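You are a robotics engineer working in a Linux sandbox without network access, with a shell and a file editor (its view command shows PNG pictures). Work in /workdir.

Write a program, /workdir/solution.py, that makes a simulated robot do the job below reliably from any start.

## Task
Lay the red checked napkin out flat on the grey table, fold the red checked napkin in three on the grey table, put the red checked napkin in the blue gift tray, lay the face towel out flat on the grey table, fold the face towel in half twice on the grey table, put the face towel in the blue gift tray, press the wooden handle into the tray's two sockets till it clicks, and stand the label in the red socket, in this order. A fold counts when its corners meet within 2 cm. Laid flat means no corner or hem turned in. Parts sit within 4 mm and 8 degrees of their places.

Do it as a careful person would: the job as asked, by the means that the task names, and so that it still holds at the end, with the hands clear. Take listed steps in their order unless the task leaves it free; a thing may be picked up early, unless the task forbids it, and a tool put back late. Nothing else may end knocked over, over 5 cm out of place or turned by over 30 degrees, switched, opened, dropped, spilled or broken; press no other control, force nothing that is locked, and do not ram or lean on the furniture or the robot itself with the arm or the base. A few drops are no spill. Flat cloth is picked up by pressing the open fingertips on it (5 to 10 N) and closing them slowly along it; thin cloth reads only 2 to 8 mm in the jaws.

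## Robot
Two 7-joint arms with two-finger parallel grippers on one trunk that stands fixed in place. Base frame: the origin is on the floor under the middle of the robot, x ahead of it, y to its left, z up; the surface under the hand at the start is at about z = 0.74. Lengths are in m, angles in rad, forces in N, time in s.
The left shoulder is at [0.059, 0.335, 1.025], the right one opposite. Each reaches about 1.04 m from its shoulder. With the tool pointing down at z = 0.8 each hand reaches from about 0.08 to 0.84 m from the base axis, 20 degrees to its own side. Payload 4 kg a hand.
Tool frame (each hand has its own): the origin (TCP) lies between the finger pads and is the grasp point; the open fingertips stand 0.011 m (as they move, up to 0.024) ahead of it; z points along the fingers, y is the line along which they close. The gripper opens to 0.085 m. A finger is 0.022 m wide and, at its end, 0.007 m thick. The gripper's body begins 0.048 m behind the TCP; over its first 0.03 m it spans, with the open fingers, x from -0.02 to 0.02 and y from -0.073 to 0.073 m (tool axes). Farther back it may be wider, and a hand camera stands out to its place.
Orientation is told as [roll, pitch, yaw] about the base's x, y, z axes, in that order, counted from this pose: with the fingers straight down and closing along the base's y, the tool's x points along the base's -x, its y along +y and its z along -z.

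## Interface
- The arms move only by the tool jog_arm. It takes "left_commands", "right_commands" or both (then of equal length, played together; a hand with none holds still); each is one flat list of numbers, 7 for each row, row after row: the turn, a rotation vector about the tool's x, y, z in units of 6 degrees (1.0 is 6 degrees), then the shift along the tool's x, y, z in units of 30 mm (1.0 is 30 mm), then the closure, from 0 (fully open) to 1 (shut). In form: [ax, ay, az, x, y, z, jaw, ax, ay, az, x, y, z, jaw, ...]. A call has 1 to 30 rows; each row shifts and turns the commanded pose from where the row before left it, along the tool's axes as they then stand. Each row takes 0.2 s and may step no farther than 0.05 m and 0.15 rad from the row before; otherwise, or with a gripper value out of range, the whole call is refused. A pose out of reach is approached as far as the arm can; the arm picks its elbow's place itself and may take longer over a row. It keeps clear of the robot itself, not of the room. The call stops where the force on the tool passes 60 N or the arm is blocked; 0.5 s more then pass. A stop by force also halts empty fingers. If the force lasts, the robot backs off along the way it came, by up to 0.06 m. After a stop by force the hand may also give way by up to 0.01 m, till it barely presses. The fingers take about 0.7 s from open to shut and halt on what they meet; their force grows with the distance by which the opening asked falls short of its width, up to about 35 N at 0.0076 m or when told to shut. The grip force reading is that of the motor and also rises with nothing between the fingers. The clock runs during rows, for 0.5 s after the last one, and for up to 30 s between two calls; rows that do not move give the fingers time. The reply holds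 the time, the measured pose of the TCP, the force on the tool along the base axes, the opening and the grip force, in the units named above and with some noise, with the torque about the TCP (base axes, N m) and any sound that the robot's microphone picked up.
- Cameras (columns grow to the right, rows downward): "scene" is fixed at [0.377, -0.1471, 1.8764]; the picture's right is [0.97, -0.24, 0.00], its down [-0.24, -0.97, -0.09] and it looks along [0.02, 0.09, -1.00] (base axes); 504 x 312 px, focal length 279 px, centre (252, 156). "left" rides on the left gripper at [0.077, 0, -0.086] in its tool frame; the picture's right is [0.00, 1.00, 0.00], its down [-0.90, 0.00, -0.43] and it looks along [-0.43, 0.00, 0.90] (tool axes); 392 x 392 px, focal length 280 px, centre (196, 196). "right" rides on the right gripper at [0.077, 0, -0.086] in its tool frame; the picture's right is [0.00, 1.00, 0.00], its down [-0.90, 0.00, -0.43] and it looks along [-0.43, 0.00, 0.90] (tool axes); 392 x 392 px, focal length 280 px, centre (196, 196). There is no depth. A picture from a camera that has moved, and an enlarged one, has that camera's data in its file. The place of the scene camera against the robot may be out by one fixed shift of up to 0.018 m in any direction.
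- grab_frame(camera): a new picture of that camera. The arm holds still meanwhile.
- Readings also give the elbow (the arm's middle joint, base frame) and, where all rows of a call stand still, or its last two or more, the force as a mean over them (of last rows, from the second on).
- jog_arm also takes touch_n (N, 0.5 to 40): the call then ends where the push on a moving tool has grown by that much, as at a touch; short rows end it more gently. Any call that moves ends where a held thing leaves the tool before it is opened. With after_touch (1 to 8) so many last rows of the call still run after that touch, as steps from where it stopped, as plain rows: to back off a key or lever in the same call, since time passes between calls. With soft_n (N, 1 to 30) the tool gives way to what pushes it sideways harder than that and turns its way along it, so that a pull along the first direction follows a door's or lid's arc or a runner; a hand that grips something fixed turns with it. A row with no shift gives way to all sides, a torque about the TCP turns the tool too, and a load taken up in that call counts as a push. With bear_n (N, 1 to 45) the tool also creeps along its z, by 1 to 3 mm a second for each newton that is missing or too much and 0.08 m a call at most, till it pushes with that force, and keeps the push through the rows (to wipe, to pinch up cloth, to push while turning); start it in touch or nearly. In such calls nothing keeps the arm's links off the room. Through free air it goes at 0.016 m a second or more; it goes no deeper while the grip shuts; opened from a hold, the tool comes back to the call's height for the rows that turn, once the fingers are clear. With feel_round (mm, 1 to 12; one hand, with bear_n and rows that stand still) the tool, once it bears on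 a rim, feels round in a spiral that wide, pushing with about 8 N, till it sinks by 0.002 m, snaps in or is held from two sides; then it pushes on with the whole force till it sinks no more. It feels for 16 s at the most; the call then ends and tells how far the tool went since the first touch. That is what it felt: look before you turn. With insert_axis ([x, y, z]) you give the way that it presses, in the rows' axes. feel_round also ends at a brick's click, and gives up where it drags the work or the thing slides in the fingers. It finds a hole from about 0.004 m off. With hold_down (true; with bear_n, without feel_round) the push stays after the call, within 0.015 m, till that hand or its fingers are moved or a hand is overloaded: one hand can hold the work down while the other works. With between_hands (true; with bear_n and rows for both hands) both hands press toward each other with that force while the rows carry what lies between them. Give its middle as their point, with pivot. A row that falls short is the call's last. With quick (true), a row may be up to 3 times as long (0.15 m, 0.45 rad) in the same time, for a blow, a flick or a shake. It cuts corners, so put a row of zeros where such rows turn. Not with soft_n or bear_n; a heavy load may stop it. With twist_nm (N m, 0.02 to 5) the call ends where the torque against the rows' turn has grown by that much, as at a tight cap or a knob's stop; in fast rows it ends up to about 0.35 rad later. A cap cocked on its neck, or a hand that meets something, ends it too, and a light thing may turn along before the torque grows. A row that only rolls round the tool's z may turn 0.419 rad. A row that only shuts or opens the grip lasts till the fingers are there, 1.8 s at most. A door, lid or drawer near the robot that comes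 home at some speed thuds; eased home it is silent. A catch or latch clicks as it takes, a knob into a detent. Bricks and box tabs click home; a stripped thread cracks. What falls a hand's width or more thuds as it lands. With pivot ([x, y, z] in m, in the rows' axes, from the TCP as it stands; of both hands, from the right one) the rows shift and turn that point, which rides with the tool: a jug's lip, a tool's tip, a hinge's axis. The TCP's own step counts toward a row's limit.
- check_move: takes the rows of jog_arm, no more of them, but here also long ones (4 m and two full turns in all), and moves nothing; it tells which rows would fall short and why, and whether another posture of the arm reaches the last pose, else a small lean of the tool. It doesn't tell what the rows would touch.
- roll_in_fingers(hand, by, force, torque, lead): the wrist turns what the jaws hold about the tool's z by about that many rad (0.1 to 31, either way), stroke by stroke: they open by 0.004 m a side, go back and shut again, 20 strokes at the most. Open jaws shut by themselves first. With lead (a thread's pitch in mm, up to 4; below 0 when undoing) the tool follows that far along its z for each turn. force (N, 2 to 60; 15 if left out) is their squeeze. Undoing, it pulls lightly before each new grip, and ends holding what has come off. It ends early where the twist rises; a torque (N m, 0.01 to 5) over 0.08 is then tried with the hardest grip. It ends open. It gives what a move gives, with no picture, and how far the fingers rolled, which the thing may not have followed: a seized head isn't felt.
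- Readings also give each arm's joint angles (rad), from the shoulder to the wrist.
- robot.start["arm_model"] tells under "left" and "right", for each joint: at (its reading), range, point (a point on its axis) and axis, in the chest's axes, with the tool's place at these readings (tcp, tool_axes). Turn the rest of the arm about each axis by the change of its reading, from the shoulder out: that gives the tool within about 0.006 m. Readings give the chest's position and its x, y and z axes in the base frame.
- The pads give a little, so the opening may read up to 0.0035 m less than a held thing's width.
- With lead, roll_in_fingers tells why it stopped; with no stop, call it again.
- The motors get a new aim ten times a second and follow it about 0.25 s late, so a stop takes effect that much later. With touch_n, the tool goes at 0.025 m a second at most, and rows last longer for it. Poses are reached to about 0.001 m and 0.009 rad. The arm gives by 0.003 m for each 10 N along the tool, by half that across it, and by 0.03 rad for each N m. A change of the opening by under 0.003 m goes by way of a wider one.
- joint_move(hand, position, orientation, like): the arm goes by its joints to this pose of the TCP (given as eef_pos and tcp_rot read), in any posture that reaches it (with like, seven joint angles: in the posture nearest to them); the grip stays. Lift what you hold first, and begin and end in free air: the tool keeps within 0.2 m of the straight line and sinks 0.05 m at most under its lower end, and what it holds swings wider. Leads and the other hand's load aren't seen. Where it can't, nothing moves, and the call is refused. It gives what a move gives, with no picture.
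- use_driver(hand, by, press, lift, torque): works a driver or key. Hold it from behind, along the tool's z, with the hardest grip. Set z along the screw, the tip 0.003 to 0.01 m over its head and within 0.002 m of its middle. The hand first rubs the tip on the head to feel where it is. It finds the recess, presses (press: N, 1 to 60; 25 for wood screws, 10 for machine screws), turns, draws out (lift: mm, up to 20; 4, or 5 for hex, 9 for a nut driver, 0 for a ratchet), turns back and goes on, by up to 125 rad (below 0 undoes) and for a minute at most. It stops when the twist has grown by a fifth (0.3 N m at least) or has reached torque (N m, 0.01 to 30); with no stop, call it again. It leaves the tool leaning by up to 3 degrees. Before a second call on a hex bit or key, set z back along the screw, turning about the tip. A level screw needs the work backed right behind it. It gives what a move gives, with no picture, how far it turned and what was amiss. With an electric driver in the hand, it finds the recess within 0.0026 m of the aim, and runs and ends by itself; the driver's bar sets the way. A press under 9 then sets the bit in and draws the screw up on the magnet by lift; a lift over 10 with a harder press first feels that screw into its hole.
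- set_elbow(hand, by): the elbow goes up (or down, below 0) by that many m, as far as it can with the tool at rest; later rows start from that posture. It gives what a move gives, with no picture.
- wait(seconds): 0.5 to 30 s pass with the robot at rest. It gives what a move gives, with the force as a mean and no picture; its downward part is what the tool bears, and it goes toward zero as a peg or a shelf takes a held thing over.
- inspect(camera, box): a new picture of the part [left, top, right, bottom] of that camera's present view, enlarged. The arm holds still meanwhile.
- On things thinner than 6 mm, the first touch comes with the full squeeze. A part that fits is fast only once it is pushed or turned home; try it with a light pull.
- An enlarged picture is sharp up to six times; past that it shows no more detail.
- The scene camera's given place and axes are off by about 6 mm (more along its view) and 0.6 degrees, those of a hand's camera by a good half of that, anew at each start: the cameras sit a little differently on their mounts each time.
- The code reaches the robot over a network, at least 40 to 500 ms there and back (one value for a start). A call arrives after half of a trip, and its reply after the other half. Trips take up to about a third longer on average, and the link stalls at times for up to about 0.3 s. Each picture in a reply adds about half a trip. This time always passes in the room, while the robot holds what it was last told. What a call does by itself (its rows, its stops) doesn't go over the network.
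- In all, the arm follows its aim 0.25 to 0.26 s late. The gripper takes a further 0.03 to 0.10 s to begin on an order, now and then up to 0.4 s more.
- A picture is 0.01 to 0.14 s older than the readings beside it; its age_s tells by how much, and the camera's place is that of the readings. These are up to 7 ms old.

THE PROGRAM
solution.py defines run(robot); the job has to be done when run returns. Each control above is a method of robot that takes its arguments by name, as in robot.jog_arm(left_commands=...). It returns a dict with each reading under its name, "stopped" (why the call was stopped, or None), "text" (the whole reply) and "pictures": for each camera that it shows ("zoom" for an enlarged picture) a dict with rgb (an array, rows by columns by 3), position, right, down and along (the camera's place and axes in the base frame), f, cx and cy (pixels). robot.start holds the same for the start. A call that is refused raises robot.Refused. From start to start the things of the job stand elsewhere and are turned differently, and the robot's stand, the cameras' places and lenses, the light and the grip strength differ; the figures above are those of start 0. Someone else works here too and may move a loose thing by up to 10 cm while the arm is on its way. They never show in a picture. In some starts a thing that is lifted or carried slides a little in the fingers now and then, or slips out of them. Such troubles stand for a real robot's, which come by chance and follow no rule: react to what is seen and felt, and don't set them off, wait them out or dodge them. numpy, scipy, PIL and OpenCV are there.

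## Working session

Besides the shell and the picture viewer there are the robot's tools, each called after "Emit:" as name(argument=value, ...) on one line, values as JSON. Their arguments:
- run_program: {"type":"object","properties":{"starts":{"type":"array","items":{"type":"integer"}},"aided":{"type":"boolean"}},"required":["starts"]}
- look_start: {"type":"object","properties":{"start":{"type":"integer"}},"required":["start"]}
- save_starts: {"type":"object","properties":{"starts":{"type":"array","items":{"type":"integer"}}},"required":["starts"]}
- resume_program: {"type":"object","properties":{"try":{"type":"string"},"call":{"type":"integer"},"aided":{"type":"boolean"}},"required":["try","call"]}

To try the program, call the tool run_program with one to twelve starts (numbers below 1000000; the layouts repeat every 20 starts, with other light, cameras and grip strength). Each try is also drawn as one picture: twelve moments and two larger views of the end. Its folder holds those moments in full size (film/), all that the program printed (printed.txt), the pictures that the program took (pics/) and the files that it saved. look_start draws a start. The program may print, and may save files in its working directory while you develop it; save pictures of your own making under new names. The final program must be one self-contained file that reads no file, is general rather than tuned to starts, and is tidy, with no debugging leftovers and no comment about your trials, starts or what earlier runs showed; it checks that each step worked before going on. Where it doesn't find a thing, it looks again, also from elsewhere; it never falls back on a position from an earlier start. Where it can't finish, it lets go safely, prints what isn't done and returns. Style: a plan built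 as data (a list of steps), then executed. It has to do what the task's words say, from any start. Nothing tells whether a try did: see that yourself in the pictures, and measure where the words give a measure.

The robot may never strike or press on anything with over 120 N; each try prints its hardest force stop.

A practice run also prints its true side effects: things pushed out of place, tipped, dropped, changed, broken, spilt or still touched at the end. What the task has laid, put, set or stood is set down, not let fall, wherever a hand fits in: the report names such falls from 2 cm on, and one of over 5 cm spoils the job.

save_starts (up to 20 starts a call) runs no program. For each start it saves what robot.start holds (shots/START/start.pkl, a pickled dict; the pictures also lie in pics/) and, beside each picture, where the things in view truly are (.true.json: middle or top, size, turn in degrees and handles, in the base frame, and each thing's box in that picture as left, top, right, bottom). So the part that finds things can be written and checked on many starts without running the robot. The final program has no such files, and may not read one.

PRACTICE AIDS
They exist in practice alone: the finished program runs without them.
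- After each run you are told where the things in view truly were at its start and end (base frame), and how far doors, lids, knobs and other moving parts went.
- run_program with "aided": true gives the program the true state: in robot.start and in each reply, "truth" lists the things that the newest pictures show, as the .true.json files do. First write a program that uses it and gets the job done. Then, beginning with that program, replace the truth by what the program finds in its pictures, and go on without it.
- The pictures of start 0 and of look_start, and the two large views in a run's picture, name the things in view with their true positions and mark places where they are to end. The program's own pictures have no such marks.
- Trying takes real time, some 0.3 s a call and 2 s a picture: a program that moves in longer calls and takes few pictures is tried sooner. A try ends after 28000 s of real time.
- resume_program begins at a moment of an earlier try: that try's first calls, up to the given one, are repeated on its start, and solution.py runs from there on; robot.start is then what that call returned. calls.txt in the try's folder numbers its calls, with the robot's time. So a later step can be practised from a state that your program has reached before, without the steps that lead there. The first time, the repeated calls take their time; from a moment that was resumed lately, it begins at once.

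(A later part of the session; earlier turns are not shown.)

```bash
cd /workdir; cat src/45_worker.py src/47_things.py src/70_plan.py src/90_dev.py; cat body.py build.sh
```

```text
# ------------------------------------------------------------ hands and eyes

CARRY_Z = 0.96
LOOKOUTS = [(x, y) for x in (0.5, 0.74) for y in (-0.12, 0.22, -0.45)]      # together they cover the table
CAMERA_AXES = np.array([[0, 1, 0], [-0.903, 0, -0.43], [-0.43, 0, 0.903]]).T


def fingertips_at(xy, z, yaw, pitch=0.0, roll=0.0, opening=0.0):
    """The tool pose that puts the middle between the fingertips over this point, and their lowest edge at z."""
    p = pose(xy, z, yaw, pitch, roll)
    axes = axes_of(p)
    p[:3] -= axes[:, 2] * tip_reach(opening)
    p[2] += 0.006 * abs(axes[2, 0]) + (opening / 2 + 0.005) * abs(axes[2, 1])
    return p


def tips_of(p, opening=0.0):
    return p[:3] + axes_of(p)[:, 2] * tip_reach(opening)


def camera_over(xy, z, yaw=0.0, pitch=0.0, roll=0.0):
    """The tool pose at this height whose camera has this spot of the table in the clear middle of its picture."""
    p = pose(xy, z, yaw, pitch, roll)
    eye, ray = axes_of(p) @ [0.077, 0, -0.086], axes_of(p) @ [-0.24, 0, 0.97]
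    return shifted(p, *-(eye + ray * (TABLE_Z - z - eye[2]) / ray[2])[:2])


def camera_at(eye, target, yaw):
    """The tool pose with this yaw that puts the camera here and the target in the clear middle of its picture."""
    way = unit(np.asarray(target) - eye)
    ahead, aside = way[:2] @ heading(yaw), way[:2] @ heading(yaw + QUARTER)
    roll = np.arcsin(aside / 0.97)
    p = pose(eye, eye[2], yaw, np.arctan2(0.24, 0.97 * np.cos(roll)) - np.arctan2(ahead, -way[2]), roll)
    return shifted(p, *-(axes_of(p) @ [0.077, 0, -0.086]))


def other(hand):
    return HANDS[1 - HANDS.index(hand)]


class Worker:
    """The robot with its calibrated cameras, and what it knows of the things that stand on the table."""

    def __init__(self, robot):
        self.arms = Arms(robot)
        self.robot = robot
        self.mount = {h: np.zeros(6) for h in HANDS}
        self.blocks = {}
        self.chance = np.random.default_rng(0)
        self.lane = None                      # y of the middle of the free stretch of table

    def picture(self, hand, box=None):
        arms = self.arms
        if box is None:
            picture = arms.note(self.robot.grab_frame(camera=hand))["pictures"][hand]
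        else:
            picture = arms.note(self.robot.inspect(camera=hand, box=[int(v) for v in box]))["pictures"]["zoom"]
        view = View(picture).remounted(self.mount[hand])
        view.blank_fingers(arms.measured(hand), arms.opening(hand))
        keep_view(view, arms.reading)
        return view

    def close_up(self, hand, points, border=0.012):
        """An enlarged picture of these points, from where the hand stands."""
        tool = self.arms.measured(hand)
        local = ((np.atleast_2d(points) - tool[:3]) @ axes_of(tool) - [0.077, 0, -0.086]) @ CAMERA_AXES
        pixels = 196 + 280 * local[:, :2] / local[:, 2:]
        half = np.clip(np.ptp(pixels, axis=0).max() / 2 + 280 * border / local[:, 2].min() + 8, 33, 196)
        middle = np.clip((pixels.min(0) + pixels.max(0)) / 2, half, 392 - half)
        return self.picture(hand, [*(middle - half), *(middle + half)])

    def reaching(self, hand, xy, z, yaw, pitch=0.0):
        """The pose that puts the fingertips here, leaned no more than reach asks for."""
        p = fingertips_at(xy, z, yaw, pitch)
        for _ in range(3):
            p = fingertips_at(xy, z, *self.arms.reach[hand].leaned(p)[3:])
        return p

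    def over(self, hand, xy, z, turn=0.0):
        """The pose at this height that looks at this spot, leaned as reach asks for it."""
        p = camera_over(xy, z, SIDE[hand] * turn)
        for _ in range(3):
            p = camera_over(xy, z, *self.arms.reach[hand].leaned(p)[3:])
        return p

    def parked(self, hand):
        return pose((0.42, 0.40), 1.08, 0.8, 0.1) if hand == "left" else pose((0.42, -0.45), 1.08, -0.8, 0.1)

    def go(self, paths, gaps=None):
        """Moves these hands through their way points, one after the other if need be, while an idle hand makes room."""
        arms, paths = self.arms, {h: np.atleast_2d(p) for h, p in paths.items()}
        count = len(next(iter(paths.values())))
        arms.move({h: paths.get(h, [self.parked(h)] * count) for h in HANDS}, gaps)
        for step in range(count):
            for hand in HANDS[::-1]:
                if hand in paths and not arms.arrived(hand, paths[hand][-1]):
                    arms.move({hand: paths[hand][step]}, gaps)
        return all(arms.arrived(h, p[-1]) for h, p in paths.items())

    def spare_fingers(self):
        """The openings that take the fingers of each empty hand out of its camera's view."""
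        return {h: FULL_OPENING for h in HANDS if not self.arms.holding(h)}

    def let_go(self):
        """Sets down whatever the hands hold, opens them and lifts them clear."""
        arms = self.arms
        if arms.holders():
            arms.move({h: shifted(arms.aim[h], dz=min(0.0, TABLE_Z + 0.035 - arms.aim[h][2])) for h in arms.holders()}, speed=0.025, touch_n=3)
        arms.hold({h: max(0.04, arms.gap[h]) for h in HANDS})
        arms.move({h: shifted(p, dz=max(0.0, CARRY_Z - p[2])) for h, p in arms.aim.items()})

    def withdraw(self):
        self.let_go()
        self.go({h: self.parked(h) for h in HANDS}, self.spare_fingers())

    def relax(self, hands=()):
        """Brings these arms, and any that is twisted, into their easy posture."""
        for hand in HANDS:
            if hand in hands or self.arms.is_contorted(hand):
                self.arms.move({h: shifted(p, dz=max(0.0, 1.03 - p[2])) for h, p in self.arms.aim.items()})
                self.arms.straighten(hand, self.parked(hand))

    def get_ready(self):
        self.relax(HANDS)
        if any(map(self.arms.is_contorted, HANDS)):
            self.go({h: shifted(self.parked(h), *self.chance.uniform(-0.05, 0.1, 3)) for h in HANDS})
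            raise StepFailed("an arm stays twisted")

    def sighted(self, mask, level, place, turn):
        """The outline of what this mask picks out near this place, seen whole and enlarged from above, or None."""
        def outline_in(view, low, high):
            m = Map(view, level, (max(low[0], TABLE_X[0] - 0.06), min(high[0], TABLE_X[1] + 0.03)), (low[1], high[1]))
            found = mask(m)
            return Outline(m, found) if found.sum() * CELL ** 2 > 0.004 else None

        for z in (1.1, 1.16, 1.2):
            place = np.clip(place, (0.34, -0.6), (0.84, 0.42))
            hand = "left" if place[1] > 0.04 else "right"
            self.go({hand: self.over(hand, place, z, turn)}, self.spare_fingers())
            view = self.picture(hand)
            outline = outline_in(view, place - 0.36, place + 0.36)
            if outline is None:
                return None
            if outline.whole and np.linalg.norm(outline.middle - place) < 0.16:
                pixels = view.project(np.c_[outline.ring, np.full(len(outline.ring), level)])
                low, high = pixels.min(0) - 22, pixels.max(0) + 22
                half = min((high - low).max() / 2, 196)
                middle = np.clip((low + high) / 2, half, 392 - half)
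                view = self.picture(hand, [*(middle - half), *(middle + half)])
                sharper = outline_in(view, outline.ring.min(0) - 0.045, outline.ring.max(0) + 0.045)
                return sharper if sharper and sharper.whole else outline
            place = outline.middle
        return None

    def sightings(self, mask, level, place=None, turn=0.0):
        """Yields such outlines, first from over the place where the thing was left, then from all over the table."""
        self.relax()
        for lookout in [place] * (place is not None) + LOOKOUTS:
            outline = self.sighted(mask, level, lookout, turn)
            if outline is not None:
                yield outline

    def calibrate(self, hand):
        """Finds out how this hand's camera sits on its mount, from views of the same things from all sides."""
        side, views = SIDE[hand], []
        middle = np.array([0.46, 0.13 + 0.06 * side]) + self.chance.uniform(-0.015, 0.015, 2)
        for dx, dy, z, yaw, pitch in ((0, -0.12, 1.05, 0.1, 0), (0, 0.1, 1.03, 0.1, 0), (0, 0, 0.96, 0.1, -0.3), (0.1, 0, 1.0, 1.57, 0.5),
                                      (-0.08, 0, 1.0, 1.57, 0.5), (0, 0, 0.96, 3.14, 0.6), (0, 0.1, 1.03, 3.14, 0), (0, -0.12, 1.05, 3.14, 0)):
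            self.go({hand: camera_over(middle + [dx, dy], z, yaw * side, pitch)})
            self.robot.wait(seconds=0.5)
            views.append(self.picture(hand))
        error = mount_error(views)
        if error is None:
            raise StepFailed("the %s camera's views have too little in common" % hand)
        self.mount[hand] += error


# ------------------------------------------------- finding and sliding things

HOLDER_SIZE = (0.313, 0.049, 0.764)            # length, width, height of the top
TRAY_SIZE = (0.356, 0.2, 0.797)
MAT_SIZE = (0.19, 0.19, 0.743)
TRAY_FLOOR, SOCKET_TOP, HANDLE_TOP, CADDY_TOP = 0.743, 0.792, 0.892, 0.85
HANDLE_SPAN = 0.221                           # between its legs, and between the wooden sockets
RED_SOCKET = -0.185                           # from the tray's middle, along it
HANDLE_SEAT, LABEL_SEAT = 0.024, -0.135       # from the holder's middle, along it
LANE_OFFSET = 0.29                            # from the tray's middle to that of the free table beside it
HOLDER_AWAY, HOLDER_AT_HAND = 0.765, 0.61     # x at which the holder leaves room for a cloth, and at which it is in easy reach


def is_wood(red, yellow):
    return (red > 0.06) & (yellow > 0.17) & (yellow < 0.66) & (red > 0.3 * yellow)


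def is_dark_wood(red, yellow):
    return (red > 0.27) & (yellow > 0.22) & (red > 0.6 * yellow) & (red < 1.6 * yellow)


def is_stick(red, yellow):
    return (red > 0.04) & (yellow > 0.2)


def is_red(red, yellow):
    return (red > 0.4) & (yellow < 0.25)


def hull_of(mask):
    hull = np.zeros(mask.shape, np.uint8)
    if mask.any():
        cv2.fillConvexPoly(hull, cv2.convexHull(cv2.findNonZero(mask.astype(np.uint8))), 1)
    return hull > 0


def holder_mask(m):
    return largest(opened(closed(m.seen & is_wood(m.red, m.yellow), 0.004), 0.013))


def tray_mask(m):
    blue = opened(m.over_table & (m.yellow < -0.12) & (m.red < -0.04) & (m.light > -1.8), 0.001)
    return hull_of(blue & largest(grown(blue, 0.016), blue))


def caddy_mask(m):
    green = opened(m.seen & (m.red < -0.25) & (m.yellow > 0.05), 0.003)
    yellow = opened(m.seen & (m.yellow > 0.42) & (m.red > -0.05), 0.002)
    weave = green & grown(yellow & ~grown(opened(yellow, 0.018), 0.02), 0.02)
    return hull_of(weave & largest(grown(weave, 0.012), weave))


def block_of(outline, top):
    """The box of this height that shows as this outline. A side that faces the camera shows its foot."""
    edges, eye = sorted(outline.edges(), key=lambda e: -e.length), outline.map.view.eye
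    away = [(eye[:2] - e.middle) @ e.inward for e in edges]
    middles = [e.middle + (a < 0) * (e.middle - eye[:2]) * (top - TABLE_Z) / (eye[2] - top) for e, a in zip(edges, away)]
    frame = Block(outline.middle, bearing(edges[np.argmin(away[:2])].way), 0, 0, top)
    sides, ends = frame.local(middles[:2])[:, 1], frame.local(middles[2:])[:, 0]
    log('block', frame.at(ends.mean(), sides.mean()), np.degrees(frame.angle), np.ptp(ends), np.ptp(sides))
    return Block(frame.at(ends.mean(), sides.mean()), frame.angle, np.ptp(ends), np.ptp(sides), top)


def mat_in(m, colour):
    """The square that holds the most of this colour and the least of the bare table, or None."""
    weave = closed(colour & largest(grown(colour, 0.01), colour), 0.015)
    if weave.sum() * CELL ** 2 < 0.001:
        return None
    bare = m.seen & ~weave & opened((np.abs(m.red) < 0.05) & (np.abs(m.yellow) < 0.05), 0.008)
    evidence, centre = weave * np.float32(1) - bare, np.argwhere(weave).mean(0)
    fits, side = [], int(MAT_SIZE[0] / CELL / 2)
    for angle in np.radians(np.arange(-45, 45, 2)):
        axes = np.array([heading(angle), heading(angle + QUARTER)]) * 2
        cells = (centre + np.moveaxis(np.mgrid[-100:101, -100:101], 0, -1) @ axes).astype(np.float32)
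        score = cv2.blur(cv2.remap(evidence, cells[..., 1], cells[..., 0], cv2.INTER_LINEAR), (side, side), borderType=cv2.BORDER_CONSTANT)
        fits.append((score.max(), angle, m.place(cells[score > score.max() - 0.002].mean(0))))
    _, angle, middle = max(fits, key=lambda fit: fit[0])
    return Block(middle, angle, *MAT_SIZE)


class Things:
    """Finds the tray, the holder, the caddy and the mats, and slides loose things over the table."""

    def __init__(self, worker):
        self.worker, self.arms = worker, worker.arms
        self.tray = self.holder = self.holder_home = None
        self.mat_homes = []
        self.loaded = True                    # whether the handle stands in the holder

    def find(self, name, mask, size, last, turn=0.0):
        """Yields the thing's box and the map that shows it, for as long as there is another place to look from."""
        for _ in range(2):
            for outline in self.worker.sightings(mask, size[2], last and last.middle, turn):
                block = block_of(outline, size[2])
                if abs(block.length - size[0]) < 0.015 and -0.016 < block.width - size[1] < 0.028:
                    yield Block(block.at(0, min(0.0, size[1] - block.width) / 2), block.angle, *size), outline.map
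        raise StepFailed("the %s is nowhere to be seen" % name)

    def find_tray(self):
        """The tray, with its red socket at the back of its length."""
        for tray, m in self.find("gift tray", tray_mask, TRAY_SIZE, self.tray, QUARTER):
            red = tray.local(m.place(np.argwhere(is_red(m.red, m.yellow) & m.seen)))
            counts = [(np.linalg.norm(red - [end * RED_SOCKET, 0], axis=1) < 0.012).sum() for end in (1, -1)]
            if max(counts) > 60 or self.tray:
                tray.angle = nearest_turn(tray.angle, self.tray.angle, np.pi) if self.tray else nearest_turn(tray.angle + np.pi * np.argmax(counts), 0)
                break
        self.tray, blocks = tray, self.worker.blocks
        for side in (1, -1):
            blocks["tray side", side] = Block(tray.at(0, side * (tray.width / 2 - 0.005)), tray.angle, tray.length, 0.01, tray.top)
            blocks["tray end", side] = Block(tray.at(side * (tray.length / 2 - 0.005)), tray.angle, 0.01, tray.width, tray.top)
            blocks["socket", side] = Block(tray.at(0, side * HANDLE_SPAN / 2), tray.angle, 0.02, 0.026, SOCKET_TOP)
        blocks["red socket"] = Block(tray.at(RED_SOCKET), tray.angle, 0.016, 0.016, SOCKET_TOP)
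        compare(self, 'gift tray', tray)
        return tray

    def find_holder(self):
        """The holder; its length points from the label's place toward the handle's."""
        for holder, m in self.find("holder", holder_mask, HOLDER_SIZE, self.holder):
            if self.holder:
                holder.angle = nearest_turn(holder.angle, self.holder.angle, np.pi)
< truncated lines 300-334 >
... by):
            return shifted(p, *(axes_of(p)[:, 2] * -by))

        def carried(p, share):
            frame = Block(holder.middle + (middle - holder.middle) * share, holder.angle + (angle - holder.angle) * share, *HOLDER_SIZE)
            return pose(frame.at(*holder.local(p[:2])), p[2], p[3] + frame.angle - holder.angle, p[4])

        arms, yaw = self.arms, nearest_turn(holder.angle, -QUARTER, np.pi)
        if self.loaded:
            legs = [holder.at(HANDLE_SEAT) + heading(yaw) * HANDLE_SPAN / 2 * -SIDE[h] for h in HANDS]
            poses, gap = {h: pose(leg, holder.top + 0.031, yaw + QUARTER, -0.78) for h, leg in zip(HANDS, legs)}, 0.028
        else:
            poses, gap = {"right": fingertips_at(holder.middle, TABLE_Z + 0.005, yaw, opening=holder.width)}, FULL_OPENING
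        gaps = {h: gap for h in poses}
        if self.worker.go({h: [drawn_back(p, 0.22), drawn_back(p, 0.04)] for h, p in poses.items()}, gaps):
            arms.move(poses, speed=0.025, touch_n=4)
            if all(arms.arrived(h, p) for h, p in poses.items()):
                arms.hold({h: 0 for h in poses}, 4); state(arms, 'gripped', list(poses))
                if all(arms.opening(h) > 0.008 for h in poses):
                    self.holder_home = self.holder_home or holder
                    arms.move({h: [carried(p, share) for share in (0.33, 0.67, 1)] for h, p in poses.items()}, speed=0.06, spin=0.2)
                    state(arms, 'slid', list(poses))
                arms.hold(gaps, 3)
        arms.move({h: [drawn_back(arms.aim[h], 0.05), shifted(drawn_back(arms.aim[h], 0.1), dz=0.1)] for h in poses}, speed=0.12)

    def bring_holder(self, middle, angle):
        """Slides the holder to this place, until it is seen there."""
        for _ in range(5):
            holder = self.find_holder()
            angle = nearest_turn(angle, holder.angle, np.pi)
            if np.linalg.norm(holder.middle - middle) < 0.012 and abs(holder.angle - angle) < 0.08:
                return
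            self.slide_holder(holder, middle, angle)
            self.holder = Block(middle, angle, *HOLDER_SIZE)
        raise StepFailed("the holder does not slide to where it should")

    def holder_to(self, x):
        self.bring_holder(np.array([x, self.worker.lane + 0.015]), QUARTER)

    def holder_back(self):
        if self.holder_home:
            self.bring_holder(self.holder_home.middle, self.holder_home.angle)

    def slide_mat(self, mat, middle, angle):
        """Presses the open fingertips on the mat and draws it to this place."""
        arms, hand = self.arms, "left"
        start = fingertips_at(mat.middle, mat.top, 0.5, opening=FULL_OPENING)
        if self.worker.go({hand: [shifted(start, dz=0.2), shifted(start, dz=0.012)]}, {hand: FULL_OPENING}):
            arms.move({hand: shifted(start, dz=-0.003)}, speed=0.02, touch_n=3)
            arms.hold({hand: FULL_OPENING}, 4, bear_n=8)
            arms.move({hand: arms.aim[hand] + pose(middle - mat.middle, 0, angle - mat.angle)}, speed=0.03, spin=0.2, bear_n=8)
        arms.move({hand: shifted(arms.aim[hand], dz=0.15)})

    def mats_back(self):
        """Slides each mat that was pulled along with a cloth back to its place."""
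        if not self.mat_homes:
            return
        for _ in range(4):
            strays = [(mat, place.middle, nearest_turn(place.angle, mat.angle, QUARTER))
                      for mat, place in zip(self.find_mats(), self.mat_homes) if mat and place]
            strays = [(mat, middle, angle) for mat, middle, angle in strays if np.linalg.norm(mat.middle - middle) > V['mat'] or abs(mat.angle - angle) > 0.25]
            if not strays:
                return
            self.slide_mat(*strays[0])
        raise StepFailed("a mat does not slide back to its place")


# ------------------------------------------------------------------ the plan

# After a failure the job goes on `back` steps earlier; a `tidy` step is also taken when the job is given up.
Step = namedtuple("Step", "name action tries back tidy", defaults=(2, 0, False))


def plan_for(worker):
    things = Things(worker)
    napkin, towel = Folding(things, NAPKIN), Folding(things, TOWEL)
    return [
        Step("bring the arms into their easy posture", worker.get_ready, 4),
        Step("calibrate the left camera", lambda: worker.calibrate("left"), 3),
        Step("calibrate the right camera", lambda: worker.calibrate("right"), 3),
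        Step("survey the table", things.survey),
        Step("slide the holder out of the way", lambda: things.holder_to(HOLDER_AWAY)),
        Step("lay the red checked napkin out flat", napkin.spread),
        Step("fold the red checked napkin in three", napkin.fold_in_three, 8, 1),
        Step("put the red checked napkin in the tray", napkin.strip_into_tray, 6, 2),
        Step("lay the face towel out flat", towel.spread),
        Step("fold the face towel in half", lambda: towel.fold_in_half(FIRST_FOLD), 8, 1),
        Step("fold the face towel in half again", lambda: towel.fold_in_half(SECOND_FOLD), 8, 2),
        Step("put the face towel in the tray", towel.square_into_tray, 5, 3),
        Step("slide the holder within reach", lambda: things.holder_to(HOLDER_AT_HAND)),
        Step("press the wooden handle into the tray's sockets", Fitting(things, HANDLE).fit),
        Step("stand the label in the red socket", Fitting(things, LABEL).fit),
        Step("slide the holder back to its place", things.holder_back, tidy=True),
        Step("slide the mats back to their places", things.mats_back, tidy=True),
        Step("take the hands clear", worker.withdraw, tidy=True),
    ]


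def attempt(worker, step):
    """Takes the step and tells whether it worked; if not, the hands end up empty and clear."""
    try:
        log('#step', round(worker.arms.reading['time']), step.name)
        step.action()
        return True
    except (StepFailed, worker.robot.Refused) as trouble:
        print("Could not %s: %s." % (step.name, trouble))
        log('#failed', trouble)
        worker.let_go()
        return False


def run(robot):
    worker = Worker(robot)
    plan, position, failures = plan_for(worker), 0, Counter()
    plan = adjusted(worker, plan)
    while position < len(plan):
        step = plan[position]
        if attempt(worker, step):
            position += 1
            continue
        failures[step] += 1
        if failures[step] >= step.tries or worker.arms.reading["time"] > V['limit']:
            undone = [step] + [s for s in plan[position + 1:] if not (s.tidy and attempt(worker, s))]
            print("Not done: %s." % "; ".join(s.name for s in undone))
            return
        position -= step.back
    log('#end', worker.arms.reading['time'])

# ---- development helpers
import pickle, time
_T0 = time.time()
def log(*a):
    with open('log.txt', 'a') as f:
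        print('%5.0f' % (time.time() - _T0), *[np.round(x, 4).tolist() if isinstance(x, (np.ndarray, float)) else x for x in a], file=f)
def state(A, tag='', hands=HANDS):
    r = A.reading
    for h in hands:
        e = A.measured(h) - A.aim[h]
        log(tag, h, 't', r['time'], 'p', np.round(A.measured(h), 3), 'err', np.round(e * 1000, 1), 'F', r[h + '_ft_force'], 'open', r[h + '_opening'], 'q', np.round(r[h + '_joint angles'], 1), (r['stopped'] or '')[:40], ' '.join(l[:200] for l in r['text'].split('\n') if 'out of reach' in l and l.startswith(h)))
def truth(r, name):
    t = r.get('truth') or []
    if isinstance(t, dict): t = t['things']
    return [x for x in t if x['name'] == name]
def snap(A, cam, name=None, box=None):
    r = A.note(A.robot.grab_frame(camera=cam) if box is None else A.robot.inspect(camera=cam, box=box))
    p = r['pictures'][cam if box is None else 'zoom']
    if name: pickle.dump((p, {k: v for k, v in r.items() if k != 'pictures'}), open(name + '.pkl', 'wb'))
    return p
LAYOUTS={0: [0.485, 0.245, 1.071, 0.433, -0.154, 1.101], 1: [0.44, 0.134, 1.06, 0.422, -0.183, 1.065], 2: [0.439, 0.138, 1.091, 0.48, -0.256, 1.003], 3: [0.517, 0.169, 1.043, 0.438, -0.141, 1.051], 4: [0.485, 0.246, 1.078, 0.5, -0.212, 1.016], 5: [0.437, 0.143, 1.089, 0.508, -0.193, 1.023], 6: [0.439, 0.137, 1.061, 0.417, -0.194, 1.072], 7: [0.407, 0.213, 1.084, 0.509, -0.19, 1.044], 8: [0.486, 0.243, 1.037, 0.498, -0.218, 1.026], 9: [0.51, 0.185, 1.012, 0.409, -0.21, 1.083], 10: [0.43, 0.163, 1.068, 0.429, -0.166, 1.098], 11: [0.498, 0.218, 1.06, 0.481, -0.253, 1.054], 12: [0.499, 0.214, 0.995, 0.478, -0.259, 1.062], 13: [0.411, 0.207, 1.095, 0.478, -0.259, 1.012], 14: [0.482, 0.252, 0.995, 0.49, -0.236, 1.042], 15: [0.509, 0.19, 1.032, 0.477, -0.261, 1.008], 16: [0.483, 0.25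, 1.05, 0.416, -0.195, 1.099], 17: [0.518, 0.164, 1.019, 0.42, -0.187, 1.096], 18: [0.505, 0.201, 1.028, 0.506, -0.198, 1.006], 19: [0.419, 0.189, 1.071, 0.429, -0.167, 1.071]}
def which(robot):
    v=np.array(robot.start['left_eef_pos']+robot.start['right_eef_pos'])
    return min(LAYOUTS,key=lambda i:np.linalg.norm(v-LAYOUTS[i]))
_N = [0]
def keep_view(view, reading):
    _N[0] += 1
    import copy
    v = dict(view.__dict__); v['rgb'] = v['rgb'].astype(np.uint8)
    pickle.dump((v, {k: x for k, x in reading.items() if k != 'pictures'}), open('v%03d.pkl' % _N[0], 'wb'))
def load_view(f):
    v, r = pickle.load(open(f, 'rb')); o = View.__new__(View); o.__dict__.update(v); o.rgb = o.rgb.astype(np.float32); return o, r
def draw(o, extra=(), name=None):
    m = o.map; im = np.clip(m.rgb, 0, 255).astype(np.uint8).copy()
    c = lambda p: tuple(int(round(v)) for v in m.cell(p)[::-1])
    for p in o.ring[::4]: cv2.circle(im, c(p), 0, (0, 0, 0))
    for k in o.corners:
        col = (0, 160, 0) if k.squareness > 0.5 else (255, 0, 255)
        if k.squareness > 0.3:
            for r in k.runs: cv2.line(im, c(k.at), c(r[-1]), (0, 0, 255), 1)
        cv2.circle(im, c(k.at), 4, col, 1); cv2.putText(im, '%d' % (k.squareness * 100), c(k.at - k.inward * 0.014 + [0.004, -0.008]), 0, 0.4, col, 1)
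    for p in extra: cv2.circle(im, c(p), 3, (0, 255, 255), -1)
    if name: cv2.imwrite('%s_%03d.png' % (name, _N[0]), im[..., ::-1])
    return im

def cached_calibration(W):
    import os
    C = pickle.load(open('/workdir/calib.pkl', 'rb')) if os.path.exists('/workdir/calib.pkl') else {}
    for k, (p, e) in C.items():
        if np.allclose(p, W.robot.start['pictures']['scene']['position'], atol=2e-4):
            W.mount = dict(left=e[0], right=e[1]); log('cached', k); return
    for h in HANDS: W.calibrate(h)
def guarded(f):
    def run(robot):
        try: f(robot)
        except Exception:
            import traceback; t = traceback.format_exc(); log(t); print('CRASH', t.strip().split('\n')[-1][:100])
    return run
def variant():
    import fcntl, json
    with open('/workdir/queue.txt', 'r+') as f:
        fcntl.flock(f, fcntl.LOCK_EX); ls = f.read().strip().split('\n'); f.seek(0); f.truncate(); f.write('\n'.join(ls[1:] or ls))
    v = eval('dict(%s)' % ls[0]); log('variant', v); V.update(v); return v
def resumed(robot, k):
    log('keys', list(robot.start))
    s0 = pickle.load(open('/workdir/shots/%d/start.pkl' % (k % 20), 'rb'))
    for key in s0:
        if key not in robot.start: robot.start[key] = s0[key]
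    W = Worker(robot); e = pickle.load(open('/workdir/calib.pkl', 'rb'))[k][1]; W.mount = dict(left=e[0], right=e[1])
    W.blocks = {'t': Block((0.492, -0.415), 0, 0.37, 0.246, 0.797), 'h': Block((0.76, -0.11), QUARTER, 0.313, 0.05, 0.89)}
    return W

def true_corners(F,o=None,tag='true'):
    t=truth(F.arms.reading,F.cloth.name)
    if not t: return
    C=np.array(t[0]['corners']); out=[]
    if o is not None and o.area>0.8*F.cloth.side**2:
        for p in C:
            e=min(o.edges(),key=lambda e:np.linalg.norm(e.ends[0]-p[:2])); d=p[:2]-e.ends[0]
            out.append('(%.0f %.0f z%.0f)'%(d@e.way*1e3,d@e.inward*1e3,p[2]*1e3-740))
    elif o is not None and F.layers>1:
        e=[o.edge(w) for w in (AHEAD,-AHEAD,LEFT,-LEFT)]
        for p in C: out.append('(%s z%.0f)'%(' '.join('%.0f'%((p[:2]-k.middle)@k.inward*1e3) for k in e),p[2]*1e3-740))
    log(tag,*out,C.tolist(),'top',t[0]['top_z'])
def set_blocks(W,r):
    for t in r['truth']['things'] if isinstance(r['truth'],dict) else r['truth']:
        if t['name'] in ('trimmings holder','tray handle','label','gift tray','woven caddy'):
            W.blocks[t['name']]=Block(t['centre'],np.radians(t['yaw']),t['size'][0],t['size'][1],t['foot_top_z'][1])
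def push_holder(W):
    A=W.arms
    H=truth(W.robot.start,'trimmings holder')[0]; c=np.array(H['centre'][:2]); a=np.radians(H['yaw'])+QUARTER
    goal=np.array([0.765,-0.11])
    at=lambda c,a,back,z=0.747: fingertips_at(c-heading(a)*(0.031+back),z,a,-0.5,0,FULL_OPENING)
    W.go({'right':[at(c,a,0.02,0.98),at(c,a,0.02)]})
    goal[1]=c[1]+np.clip(goal[1]-c[1],-0.3*(goal[0]-c[0]),0.3*(goal[0]-c[0]))
    A.move({'right':[at(c,a,0),at(goal,0,0)]},speed=0.06,spin=0.2); state(A,'pushed',['right'])
    A.move({'right':[at(goal,0,0.03),at(goal,0,0.08,0.95)]})
    W.blocks['woven caddy']=Block((0.84,0.39),QUARTER,0.22,0.12,0.85); set_blocks(W,W.robot.start)
    W.blocks['trimmings holder']=Block(goal,QUARTER,0.313,0.05,0.765); W.blocks['tray handle']=Block(goal,QUARTER,0.313,0.014,0.892); W.blocks.pop('label')
def compare(T,name,b):
    ts=truth(T.arms.reading,name)
    if b is None or not ts: return log('cmp',name,b and b.middle,'no truth')
    t=min(ts,key=lambda t:np.linalg.norm(t['centre'][:2]-b.middle)); c=b.at(-0.0075) if name=='gift tray' else b.middle
    log('cmp',name,b.middle,round(np.degrees(b.angle),1),'err',np.round((c-t['centre'][:2])*1000,1),round(np.degrees(nearest_turn(b.angle-np.radians(t['yaw']),0,QUARTER)),1),round(b.length,3),round(b.width,3))
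def oblique(F,xy,outward,hand,yaw,tag,r=0.05,z=0.75,d=0.22,h=0.2):
    W=F.worker; t=np.r_[xy,z]
    W.go({hand:camera_at(t+np.r_[unit(outward)*d,h],t,yaw)},{hand:FULL_OPENING})
    W.close_up(hand,t,r); log('#'+tag,_N[0])
def record(F):
    o=F.outline; log('#top',_N[0])
    if not V.get('record'): return
    if F.parts==(2,2) and F.base==TABLE_Z:
        oblique(F,min(o.edge(-LEFT).ends,key=lambda p:p[0]),-LEFT-0.5*AHEAD,'right',-0.3,'stack',0.04)
    elif F.parts==(2,2):
        oblique(F,max(o.edge(-AHEAD).ends,key=lambda p:p[1]),-AHEAD+0.3*LEFT,'right',-1.57,'stack',0.04,0.76,d=0.15,h=0.22)
    elif F.parts==(3,1) and F.base==TABLE_Z:
        for s in (1,-1): oblique(F,o.edge(s*LEFT).middle,s*LEFT,'left' if s>0 else 'right',0.5*s,'end',0.06,d=0.22 if s>0 else 0.17,h=0.2)
    elif F.parts==(3,1):
        for s in (1,-1): oblique(F,o.edge(s*AHEAD).middle,s*AHEAD+0.3*LEFT,'right',-1.57,'end',0.06,0.75,d=0.1,h=0.26)
def adjusted(W, plan):
    V.update(limit=2000, mat=0.012, record=True)
    return plan
run=guarded(run)
#!/bin/bash
# usage: build.sh body.py  -> solution.py and sol.py
cat src/[1-8]*.py src/90_dev.py > sol.py
[ -n "$1" ] && cat sol.py $1 > solution.py
python3 -m py_compile sol.py solution.py
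```

```bash
cd /workdir; sed -n 108,152p src/47_things.py; cat src/40_room.py src/50_cloth.py
```

```text
                break
        self.tray, blocks = tray, self.worker.blocks
        for side in (1, -1):
            blocks["tray side", side] = Block(tray.at(0, side * (tray.width / 2 - 0.005)), tray.angle, tray.length, 0.01, tray.top)
            blocks["tray end", side] = Block(tray.at(side * (tray.length / 2 - 0.005)), tray.angle, 0.01, tray.width, tray.top)
            blocks["socket", side] = Block(tray.at(0, side * HANDLE_SPAN / 2), tray.angle, 0.02, 0.026, SOCKET_TOP)
        blocks["red socket"] = Block(tray.at(RED_SOCKET), tray.angle, 0.016, 0.016, SOCKET_TOP)
        compare(self, 'gift tray', tray)
        return tray

    def find_holder(self):
        """The holder; its length points from the label's place toward the handle's."""
        for holder, m in self.find("holder", holder_mask, HOLDER_SIZE, self.holder):
            if self.holder:
                holder.angle = nearest_turn(holder.angle, self.holder.angle, np.pi)
                break
            band = holder.local(m.place(np.argwhere(opened(m.seen & is_dark_wood(m.red, m.yellow), 0.002))))
            legs = [(np.linalg.norm(band - [end * (HANDLE_SEAT + HANDLE_SPAN / 2), 0], axis=1) < 0.012).sum() for end in (1, -1)]
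            if np.ptp(legs) > 40:
                holder.angle = nearest_turn(holder.angle + np.pi * np.argmax(legs), 0)
                break
        self.holder = self.worker.blocks["holder"] = holder
        self.worker.blocks["handle"] = Block(holder.middle, holder.angle, holder.length, 0.02, HANDLE_TOP if self.loaded else holder.top)
        compare(self, 'trimmings holder', holder)
        return holder

    def find_caddy(self):
        """Notes the caddy, if there is one, as something to keep clear of."""
        for outline in self.worker.sightings(caddy_mask, CADDY_TOP, LOOKOUTS[4]):
            caddy = block_of(outline, CADDY_TOP)
            self.worker.blocks["caddy"] = Block(caddy.middle, caddy.angle, caddy.length + 0.025, caddy.width + 0.02, CADDY_TOP)
            compare(self, 'woven caddy', self.worker.blocks["caddy"])
            return

    def find_mats(self):
        """The green and the blue mat; None for one that is hidden."""
        self.worker.go({"left": self.worker.over("left", LOOKOUTS[1], 1.14)}, self.worker.spare_fingers())
        m = Map(self.worker.picture("left"), MAT_SIZE[2], (TABLE_X[0] - 0.02, 0.8), (self.worker.lane, TABLE_Y[1]))
        mats = [mat_in(m, colour) for colour in mat_colours(m)]
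        for mat in mats: compare(self, 'woven table mat', mat)
        return mats

    def survey(self):
        self.worker.lane = self.find_tray().middle[1] + LANE_OFFSET
        self.find_caddy()


# ------------------------------------------------------- things on the table

class Block:
    """An upright box on the table; its length runs along `angle`."""

    def __init__(self, middle, angle, length, width, top):
        self.middle, self.angle = np.array(middle[:2], float), angle
        self.length, self.width, self.top = length, width, top

    def local(self, xy):
        return (np.asarray(xy) - self.middle) @ np.array([heading(self.angle), heading(self.angle + QUARTER)]).T

    def at(self, along, across=0.0):
        return self.middle + along * heading(self.angle) + across * heading(self.angle + QUARTER)

    def distance(self, points):
        beyond = np.c_[np.abs(self.local(points[:, :2])) - [self.length / 2, self.width / 2], points[:, 2] - self.top]
        return np.linalg.norm(np.maximum(beyond, 0), axis=1)


def hand_spheres(p, opening):
    """Balls (middle, radius) that together cover the gripper, its camera and the wrist."""
    balls = [(0, 0, z, 0.046) for z in (-0.11, -0.15, -0.19, -0.23, -0.27)] + [(0.085, 0, -0.1, 0.03), (0.05, 0, -0.11, 0.025)]
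    for side in (1, -1):
        balls += [(0, side * (opening / 2 + 0.002), 0.008, 0.012), (0, side * (opening / 2 + 0.008), -0.015, 0.015),
                  (0, side * (opening / 2 + 0.014), -0.04, 0.02), (0, side * 0.045, -0.068, 0.028)]
    balls = np.array(balls)
    return p[:3] + balls[:, :3] @ axes_of(p).T, balls[:, 3]


def clearance(p, opening, blocks):
    middles, radii = hand_spheres(p, opening)
    return min([(block.distance(middles) - radii).min() for block in blocks], default=1.0)


def hands_apart(p, q, opening):
    (middles_p, radii), (middles_q, _) = hand_spheres(p, opening), hand_spheres(q, opening)
    radii[:5] += 0.009
    return (np.linalg.norm(middles_p[:, None] - middles_q, axis=-1) - radii[:, None] - radii).min()


# ------------------------------------------------------------ cloth handling

Pinch = namedtuple("Pinch", "gap margin force tilt")      # margin: from the rim to the outer finger's pad
Cloth = namedtuple("Cloth", "name side thickness pinch mask checked")
Grip = namedtuple("Grip", "poses bites pinch")

NAPKIN = Cloth("red checked napkin", 0.263, 0.002, Pinch(0.032, 0.007, 7, 0), napkin_mask, True)
TOWEL = Cloth("face towel", 0.277, 0.004, Pinch(0.03, 0.009, 7, 0), towel_mask, False)
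PRESS = Pinch(0.012, 0.012, 4, 0)
AHEAD, LEFT = np.array([1.0, 0.0]), np.array([0.0, 1.0])
V = dict()


def lean_for(spacing):
    """How far two hands that stand this far apart lean outward, so that their cameras clear each other."""
    return float(np.clip(np.arccos(np.clip((spacing / 2 - 0.01) / 0.13, -1, 1)) - 0.725, 0.0, 0.62))


def side_by_side(middle, z, turn, spacing, twists=(0, 0)):
    """Poses for two hands that lean away from each other; their fingers close along `turn`."""
    poses = {}
    for hand, twist in zip(HANDS, twists):
        lean = lean_for(spacing)
        pitch, roll = np.arctan(np.tan(lean) * np.cos(twist)), np.arcsin(np.sin(lean) * np.sin(twist))
        poses[hand] = fingertips_at(middle + SIDE[hand] * spacing / 2 * heading(turn + QUARTER), z,
                                    turn + SIDE[hand] * QUARTER + twist, pitch, roll)
    return poses


def spot_of(bite, pinch):
    return bite.at + bite.inward * (pinch.gap / 2 + pinch.margin)


class ClothWork:
    """Finding, pinching, lifting and laying one cloth."""

    def __init__(self, things, cloth):
        self.things, self.worker, self.arms, self.cloth = things, things.worker, things.arms, cloth
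        self.at = LOOKOUTS[1]                 # where to look first
        self.outline = None                   # as last seen, till a hand comes near
        self.base = TABLE_Z
        self.parts = (1, 1)                   # into how many parts the folds divide its two sides

    @property
    def layers(self):
        return self.parts[0] * self.parts[1]

    @property
    def lane(self):
        return self.worker.lane

    def top(self):
        return self.base + self.cloth.thickness * self.layers

    def wipe_hands(self):
        """Draws each open hand low over the table, so that cloth that clings to it comes off."""
        for hand in HANDS:
            spots = [fingertips_at((x, self.lane + dy), TABLE_Z + z, SIDE[hand] * 1.2, pitch) for x, dy, z, pitch in
                     ((0.4, 0, 0.25, 0), (0.42, 0, 0.03, 0), (0.5, 0.06, 0.03, 0.4), (0.56, -0.06, 0.03, -0.4), (0.62, 0, 0.03, 0), (0.6, 0, 0.25, 0))]
            self.worker.go({hand: spots}, {hand: FULL_OPENING})

    def look(self):
        """Finds the cloth where it was left, or else anywhere on the table."""
        for _ in range(2):
            for outline in self.worker.sightings(self.cloth.mask, self.top(), self.at):
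                self.outline, self.at = outline, outline.middle
                log('area', outline.area, 'len', np.array([e.length for e in outline.edges()]), 'fault', np.array([e.fault for e in outline.edges()]), 'mid', outline.middle, outline.whole)
                true_corners(self, outline)
                return outline
            self.wipe_hands()
        raise StepFailed("the %s is nowhere to be seen" % self.cloth.name)

    # Choosing how the hands stand.

    def pinch_poses(self, hand, bite, yaw, pinch):
        """The poses with this yaw, upright ones first, in which the hand can pinch the rim here."""
        reach, spot = self.arms.reach[hand], spot_of(bite, pinch)
        if spot[0] - pinch.gap / 2 < TABLE_X[0] + 0.008:
            return []
        z = self.base if pinch.tilt > 0 else self.top()
        roll = pinch.tilt * np.sign(heading(yaw + QUARTER) @ bite.inward)
        poses = [fingertips_at(spot, z, yaw, pitch, roll, pinch.gap) for pitch in (0, 0.15, -0.15, 0.3, -0.3, 0.45, -0.45, 0.6, -0.6)]
        return [p for p in poses if reach.can_wind(p) and max(reach.shortfall(p), reach.shortfall(shifted(p, dz=0.05))) <= 0
                and clearance(p, pinch.gap, self.worker.blocks.values()) > 0.004]

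    def all_pinch_poses(self, hand, bite, pinch):
        yaws = [nearest_turn(bearing(bite.inward) + way * QUARTER, SIDE[hand] * 2.2) for way in (1, -1)]
        return [p for yaw in yaws for p in self.pinch_poses(hand, bite, yaw, pinch)]

    def one_hand_grip(self, bite, pinch, hands=HANDS):
        """The easiest hand and pose to pinch the rim here with fingers that close across it, or None."""
        options = [(3 * abs(p[4]) + 0.15 * abs(p[3]) - SIDE[h] * (p[1] + 0.1) * 3, Grip({h: p}, {h: bite}, pinch))
                   for h in hands if h == "left" or len(hands) == 1 or bite.at[1] < 0.05 for p in self.all_pinch_poses(h, bite, pinch)]
        return min(options, key=lambda o: o[0])[1] if options else None

    def steady_grip(self, bites, pinch, travel, turn=0.0):
        """The easiest poses for two hands to pinch the rim at these places, then go this far and turn this much, or None."""
        options = []
        for order in (bites, bites[::-1]):
            across = order[0].at - order[1].at
            if abs(nearest_turn(bearing(across) - QUARTER, 0)) > 1.95:
                continue
            choices = [[p for p in self.all_pinch_poses(h, b, pinch) if self.arms.reach[h].can_wind(p + [*travel, 0, turn, 0, 0])]
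                       for h, b in zip(HANDS, order)]
            for p, q in itertools.product(*choices):
                short = sum(max(0, self.arms.reach[h].shortfall(shifted(r, *travel, 0.03))) for h, r in zip(HANDS, (p, q)))
                cost = abs(p[4]) + abs(q[4]) + 0.12 * (abs(p[3]) + abs(q[3])) + 8 * short + 0.2 * unit(across)[0]
                options.append((cost, Grip(dict(left=p, right=q), dict(zip(HANDS, order)), pinch)))
        return next((g for _, g in sorted(options, key=lambda o: o[0]) if hands_apart(*g.poses.values(), pinch.gap) > 0.015), None)

    def lifting_grip(self, bites, pinch):
        """The easiest poses for two hands to pinch the rim at these places and bring it side by side, or None."""
        options = []
        for order, way in itertools.product((bites, bites[::-1]), (1, -1)):
            turn = nearest_turn(bearing(spot_of(order[0], pinch) - spot_of(order[1], pinch)) - QUARTER, 0)
            askew = [nearest_turn(bearing(-way * b.inward) - turn, 0) for b in order]
            if abs(turn) > 1.95 or np.abs(askew).sum() > 3.3:
                continue
            choices = [self.pinch_poses(h, b, turn + SIDE[h] * QUARTER + a, pinch) for h, b, a in zip(HANDS, order, askew)]
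            for p, q in sorted(itertools.product(*choices), key=lambda pq: pq[0][4] ** 2 + pq[1][4] ** 2):
                if hands_apart(p, q, pinch.gap) > 0.015:
                    cost = abs(p[4]) + abs(q[4]) + 0.3 * abs(turn) + np.abs(askew).sum()
                    options.append((cost, Grip(dict(left=p, right=q), dict(zip(HANDS, order)), pinch)))
                    break
        return min(options, key=lambda o: o[0])[1] if options else None

    # Taking hold and letting go.

    def press_on(self, poses, pinch):
        """Sets the open fingertips down from just above and presses them on the cloth."""
        self.arms.move({h: shifted(p, dz=-0.002) for h, p in poses.items()}, speed=0.02, touch_n=4)
        self.arms.hold({h: pinch.gap for h in poses}, 3, bear_n=pinch.force)
        state(self.arms, 'touch', list(poses))

    def come_over(self, grip):
        self.outline = None
        return self.worker.go({h: [shifted(p, dz=max(CARRY_Z - p[2], 0.1)), shifted(p, dz=0.012)] for h, p in grip.poses.items()},
                              {h: grip.pinch.gap for h in grip.poses})

    @staticmethod
    def inner_side(grip, hand):
        return np.sign(heading(grip.poses[hand][3] + QUARTER) @ grip.bites[hand].inward)

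    def work_fingers(self, grip, hands, gap, rows=4, **options):
        """Opens or shuts the fingers while the inner ones stand still."""
        arms, tracks, gaps = self.arms, {}, {}
        for hand in hands:
            inward = self.inner_side(grip, hand) * heading(arms.aim[hand][3] + QUARTER)
            gaps[hand] = np.linspace(arms.gap[hand], gap, rows + 1)[1:]
            tracks[hand] = [shifted(arms.aim[hand], *(inward * (arms.gap[hand] - g) / 2)) for g in gaps[hand]]
        arms.play(tracks, gaps, **options)

    def take(self, grip, tries=3, thickness=0.0006):
        """Pinches the cloth and tells whether every hand holds this much of it."""
        arms, pinch, poses = self.arms, grip.pinch, grip.poses
        if not self.come_over(grip):
            return False
        for attempt in range(tries):
            log('pinch', tuple(pinch), attempt)
            self.press_on(poses, pinch)
            self.work_fingers(grip, poses, 0, bear_n=pinch.force)
            state(arms, 'shut', list(poses))
            arms.move({h: shifted(arms.aim[h], *(grip.bites[h].inward * 0.003), 0.012) for h in poses}, speed=0.04)
            state(arms, 'lifted', list(poses))
            poses = {h: shifted(p, *(grip.bites[h].inward * 0.004 * (pinch.margin < 0.02))) for h, p in poses.items() if arms.opening(h) < thickness}
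            if not poses or attempt == tries - 1:
                break
            partly = [h for h in poses if arms.holding(h)]
            if partly:
                arms.move({h: shifted(arms.aim[h], *(grip.bites[h].inward * -0.003), -0.011) for h in partly}, speed=0.04)
                self.press_open(grip, partly)
            pinch = pinch._replace(gap=pinch.gap + 0.004, force=pinch.force + 2)
            poses = {h: p + [0, 0, 0, 0, 0, 0.06 * self.inner_side(grip, h)] for h, p in poses.items()}
            arms.move({h: shifted(p, dz=0.012) for h, p in poses.items()}, {h: pinch.gap for h in poses})
        return not poses

    def let_go(self, hands):
        """Opens the fingers, rises and opens them fully, so that nothing clings to them."""
        arms = self.arms
        arms.hold({h: max(0.04, arms.gap[h]) for h in hands})
        arms.move({h: shifted(arms.aim[h], dz=max(0.0, 0.93 - arms.aim[h][2])) for h in hands})
        arms.hold({h: FULL_OPENING for h in hands})

    def press_open(self, grip, hands):
        """Undoes the pinch: the fingertips press on the cloth again and spread it."""
        self.arms.hold({h: 0 for h in hands}, 3, bear_n=3)
        self.work_fingers(grip, hands, grip.pinch.gap, bear_n=3)
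        self.arms.move({h: shifted(self.arms.aim[h], dz=0.02) for h in hands})
```

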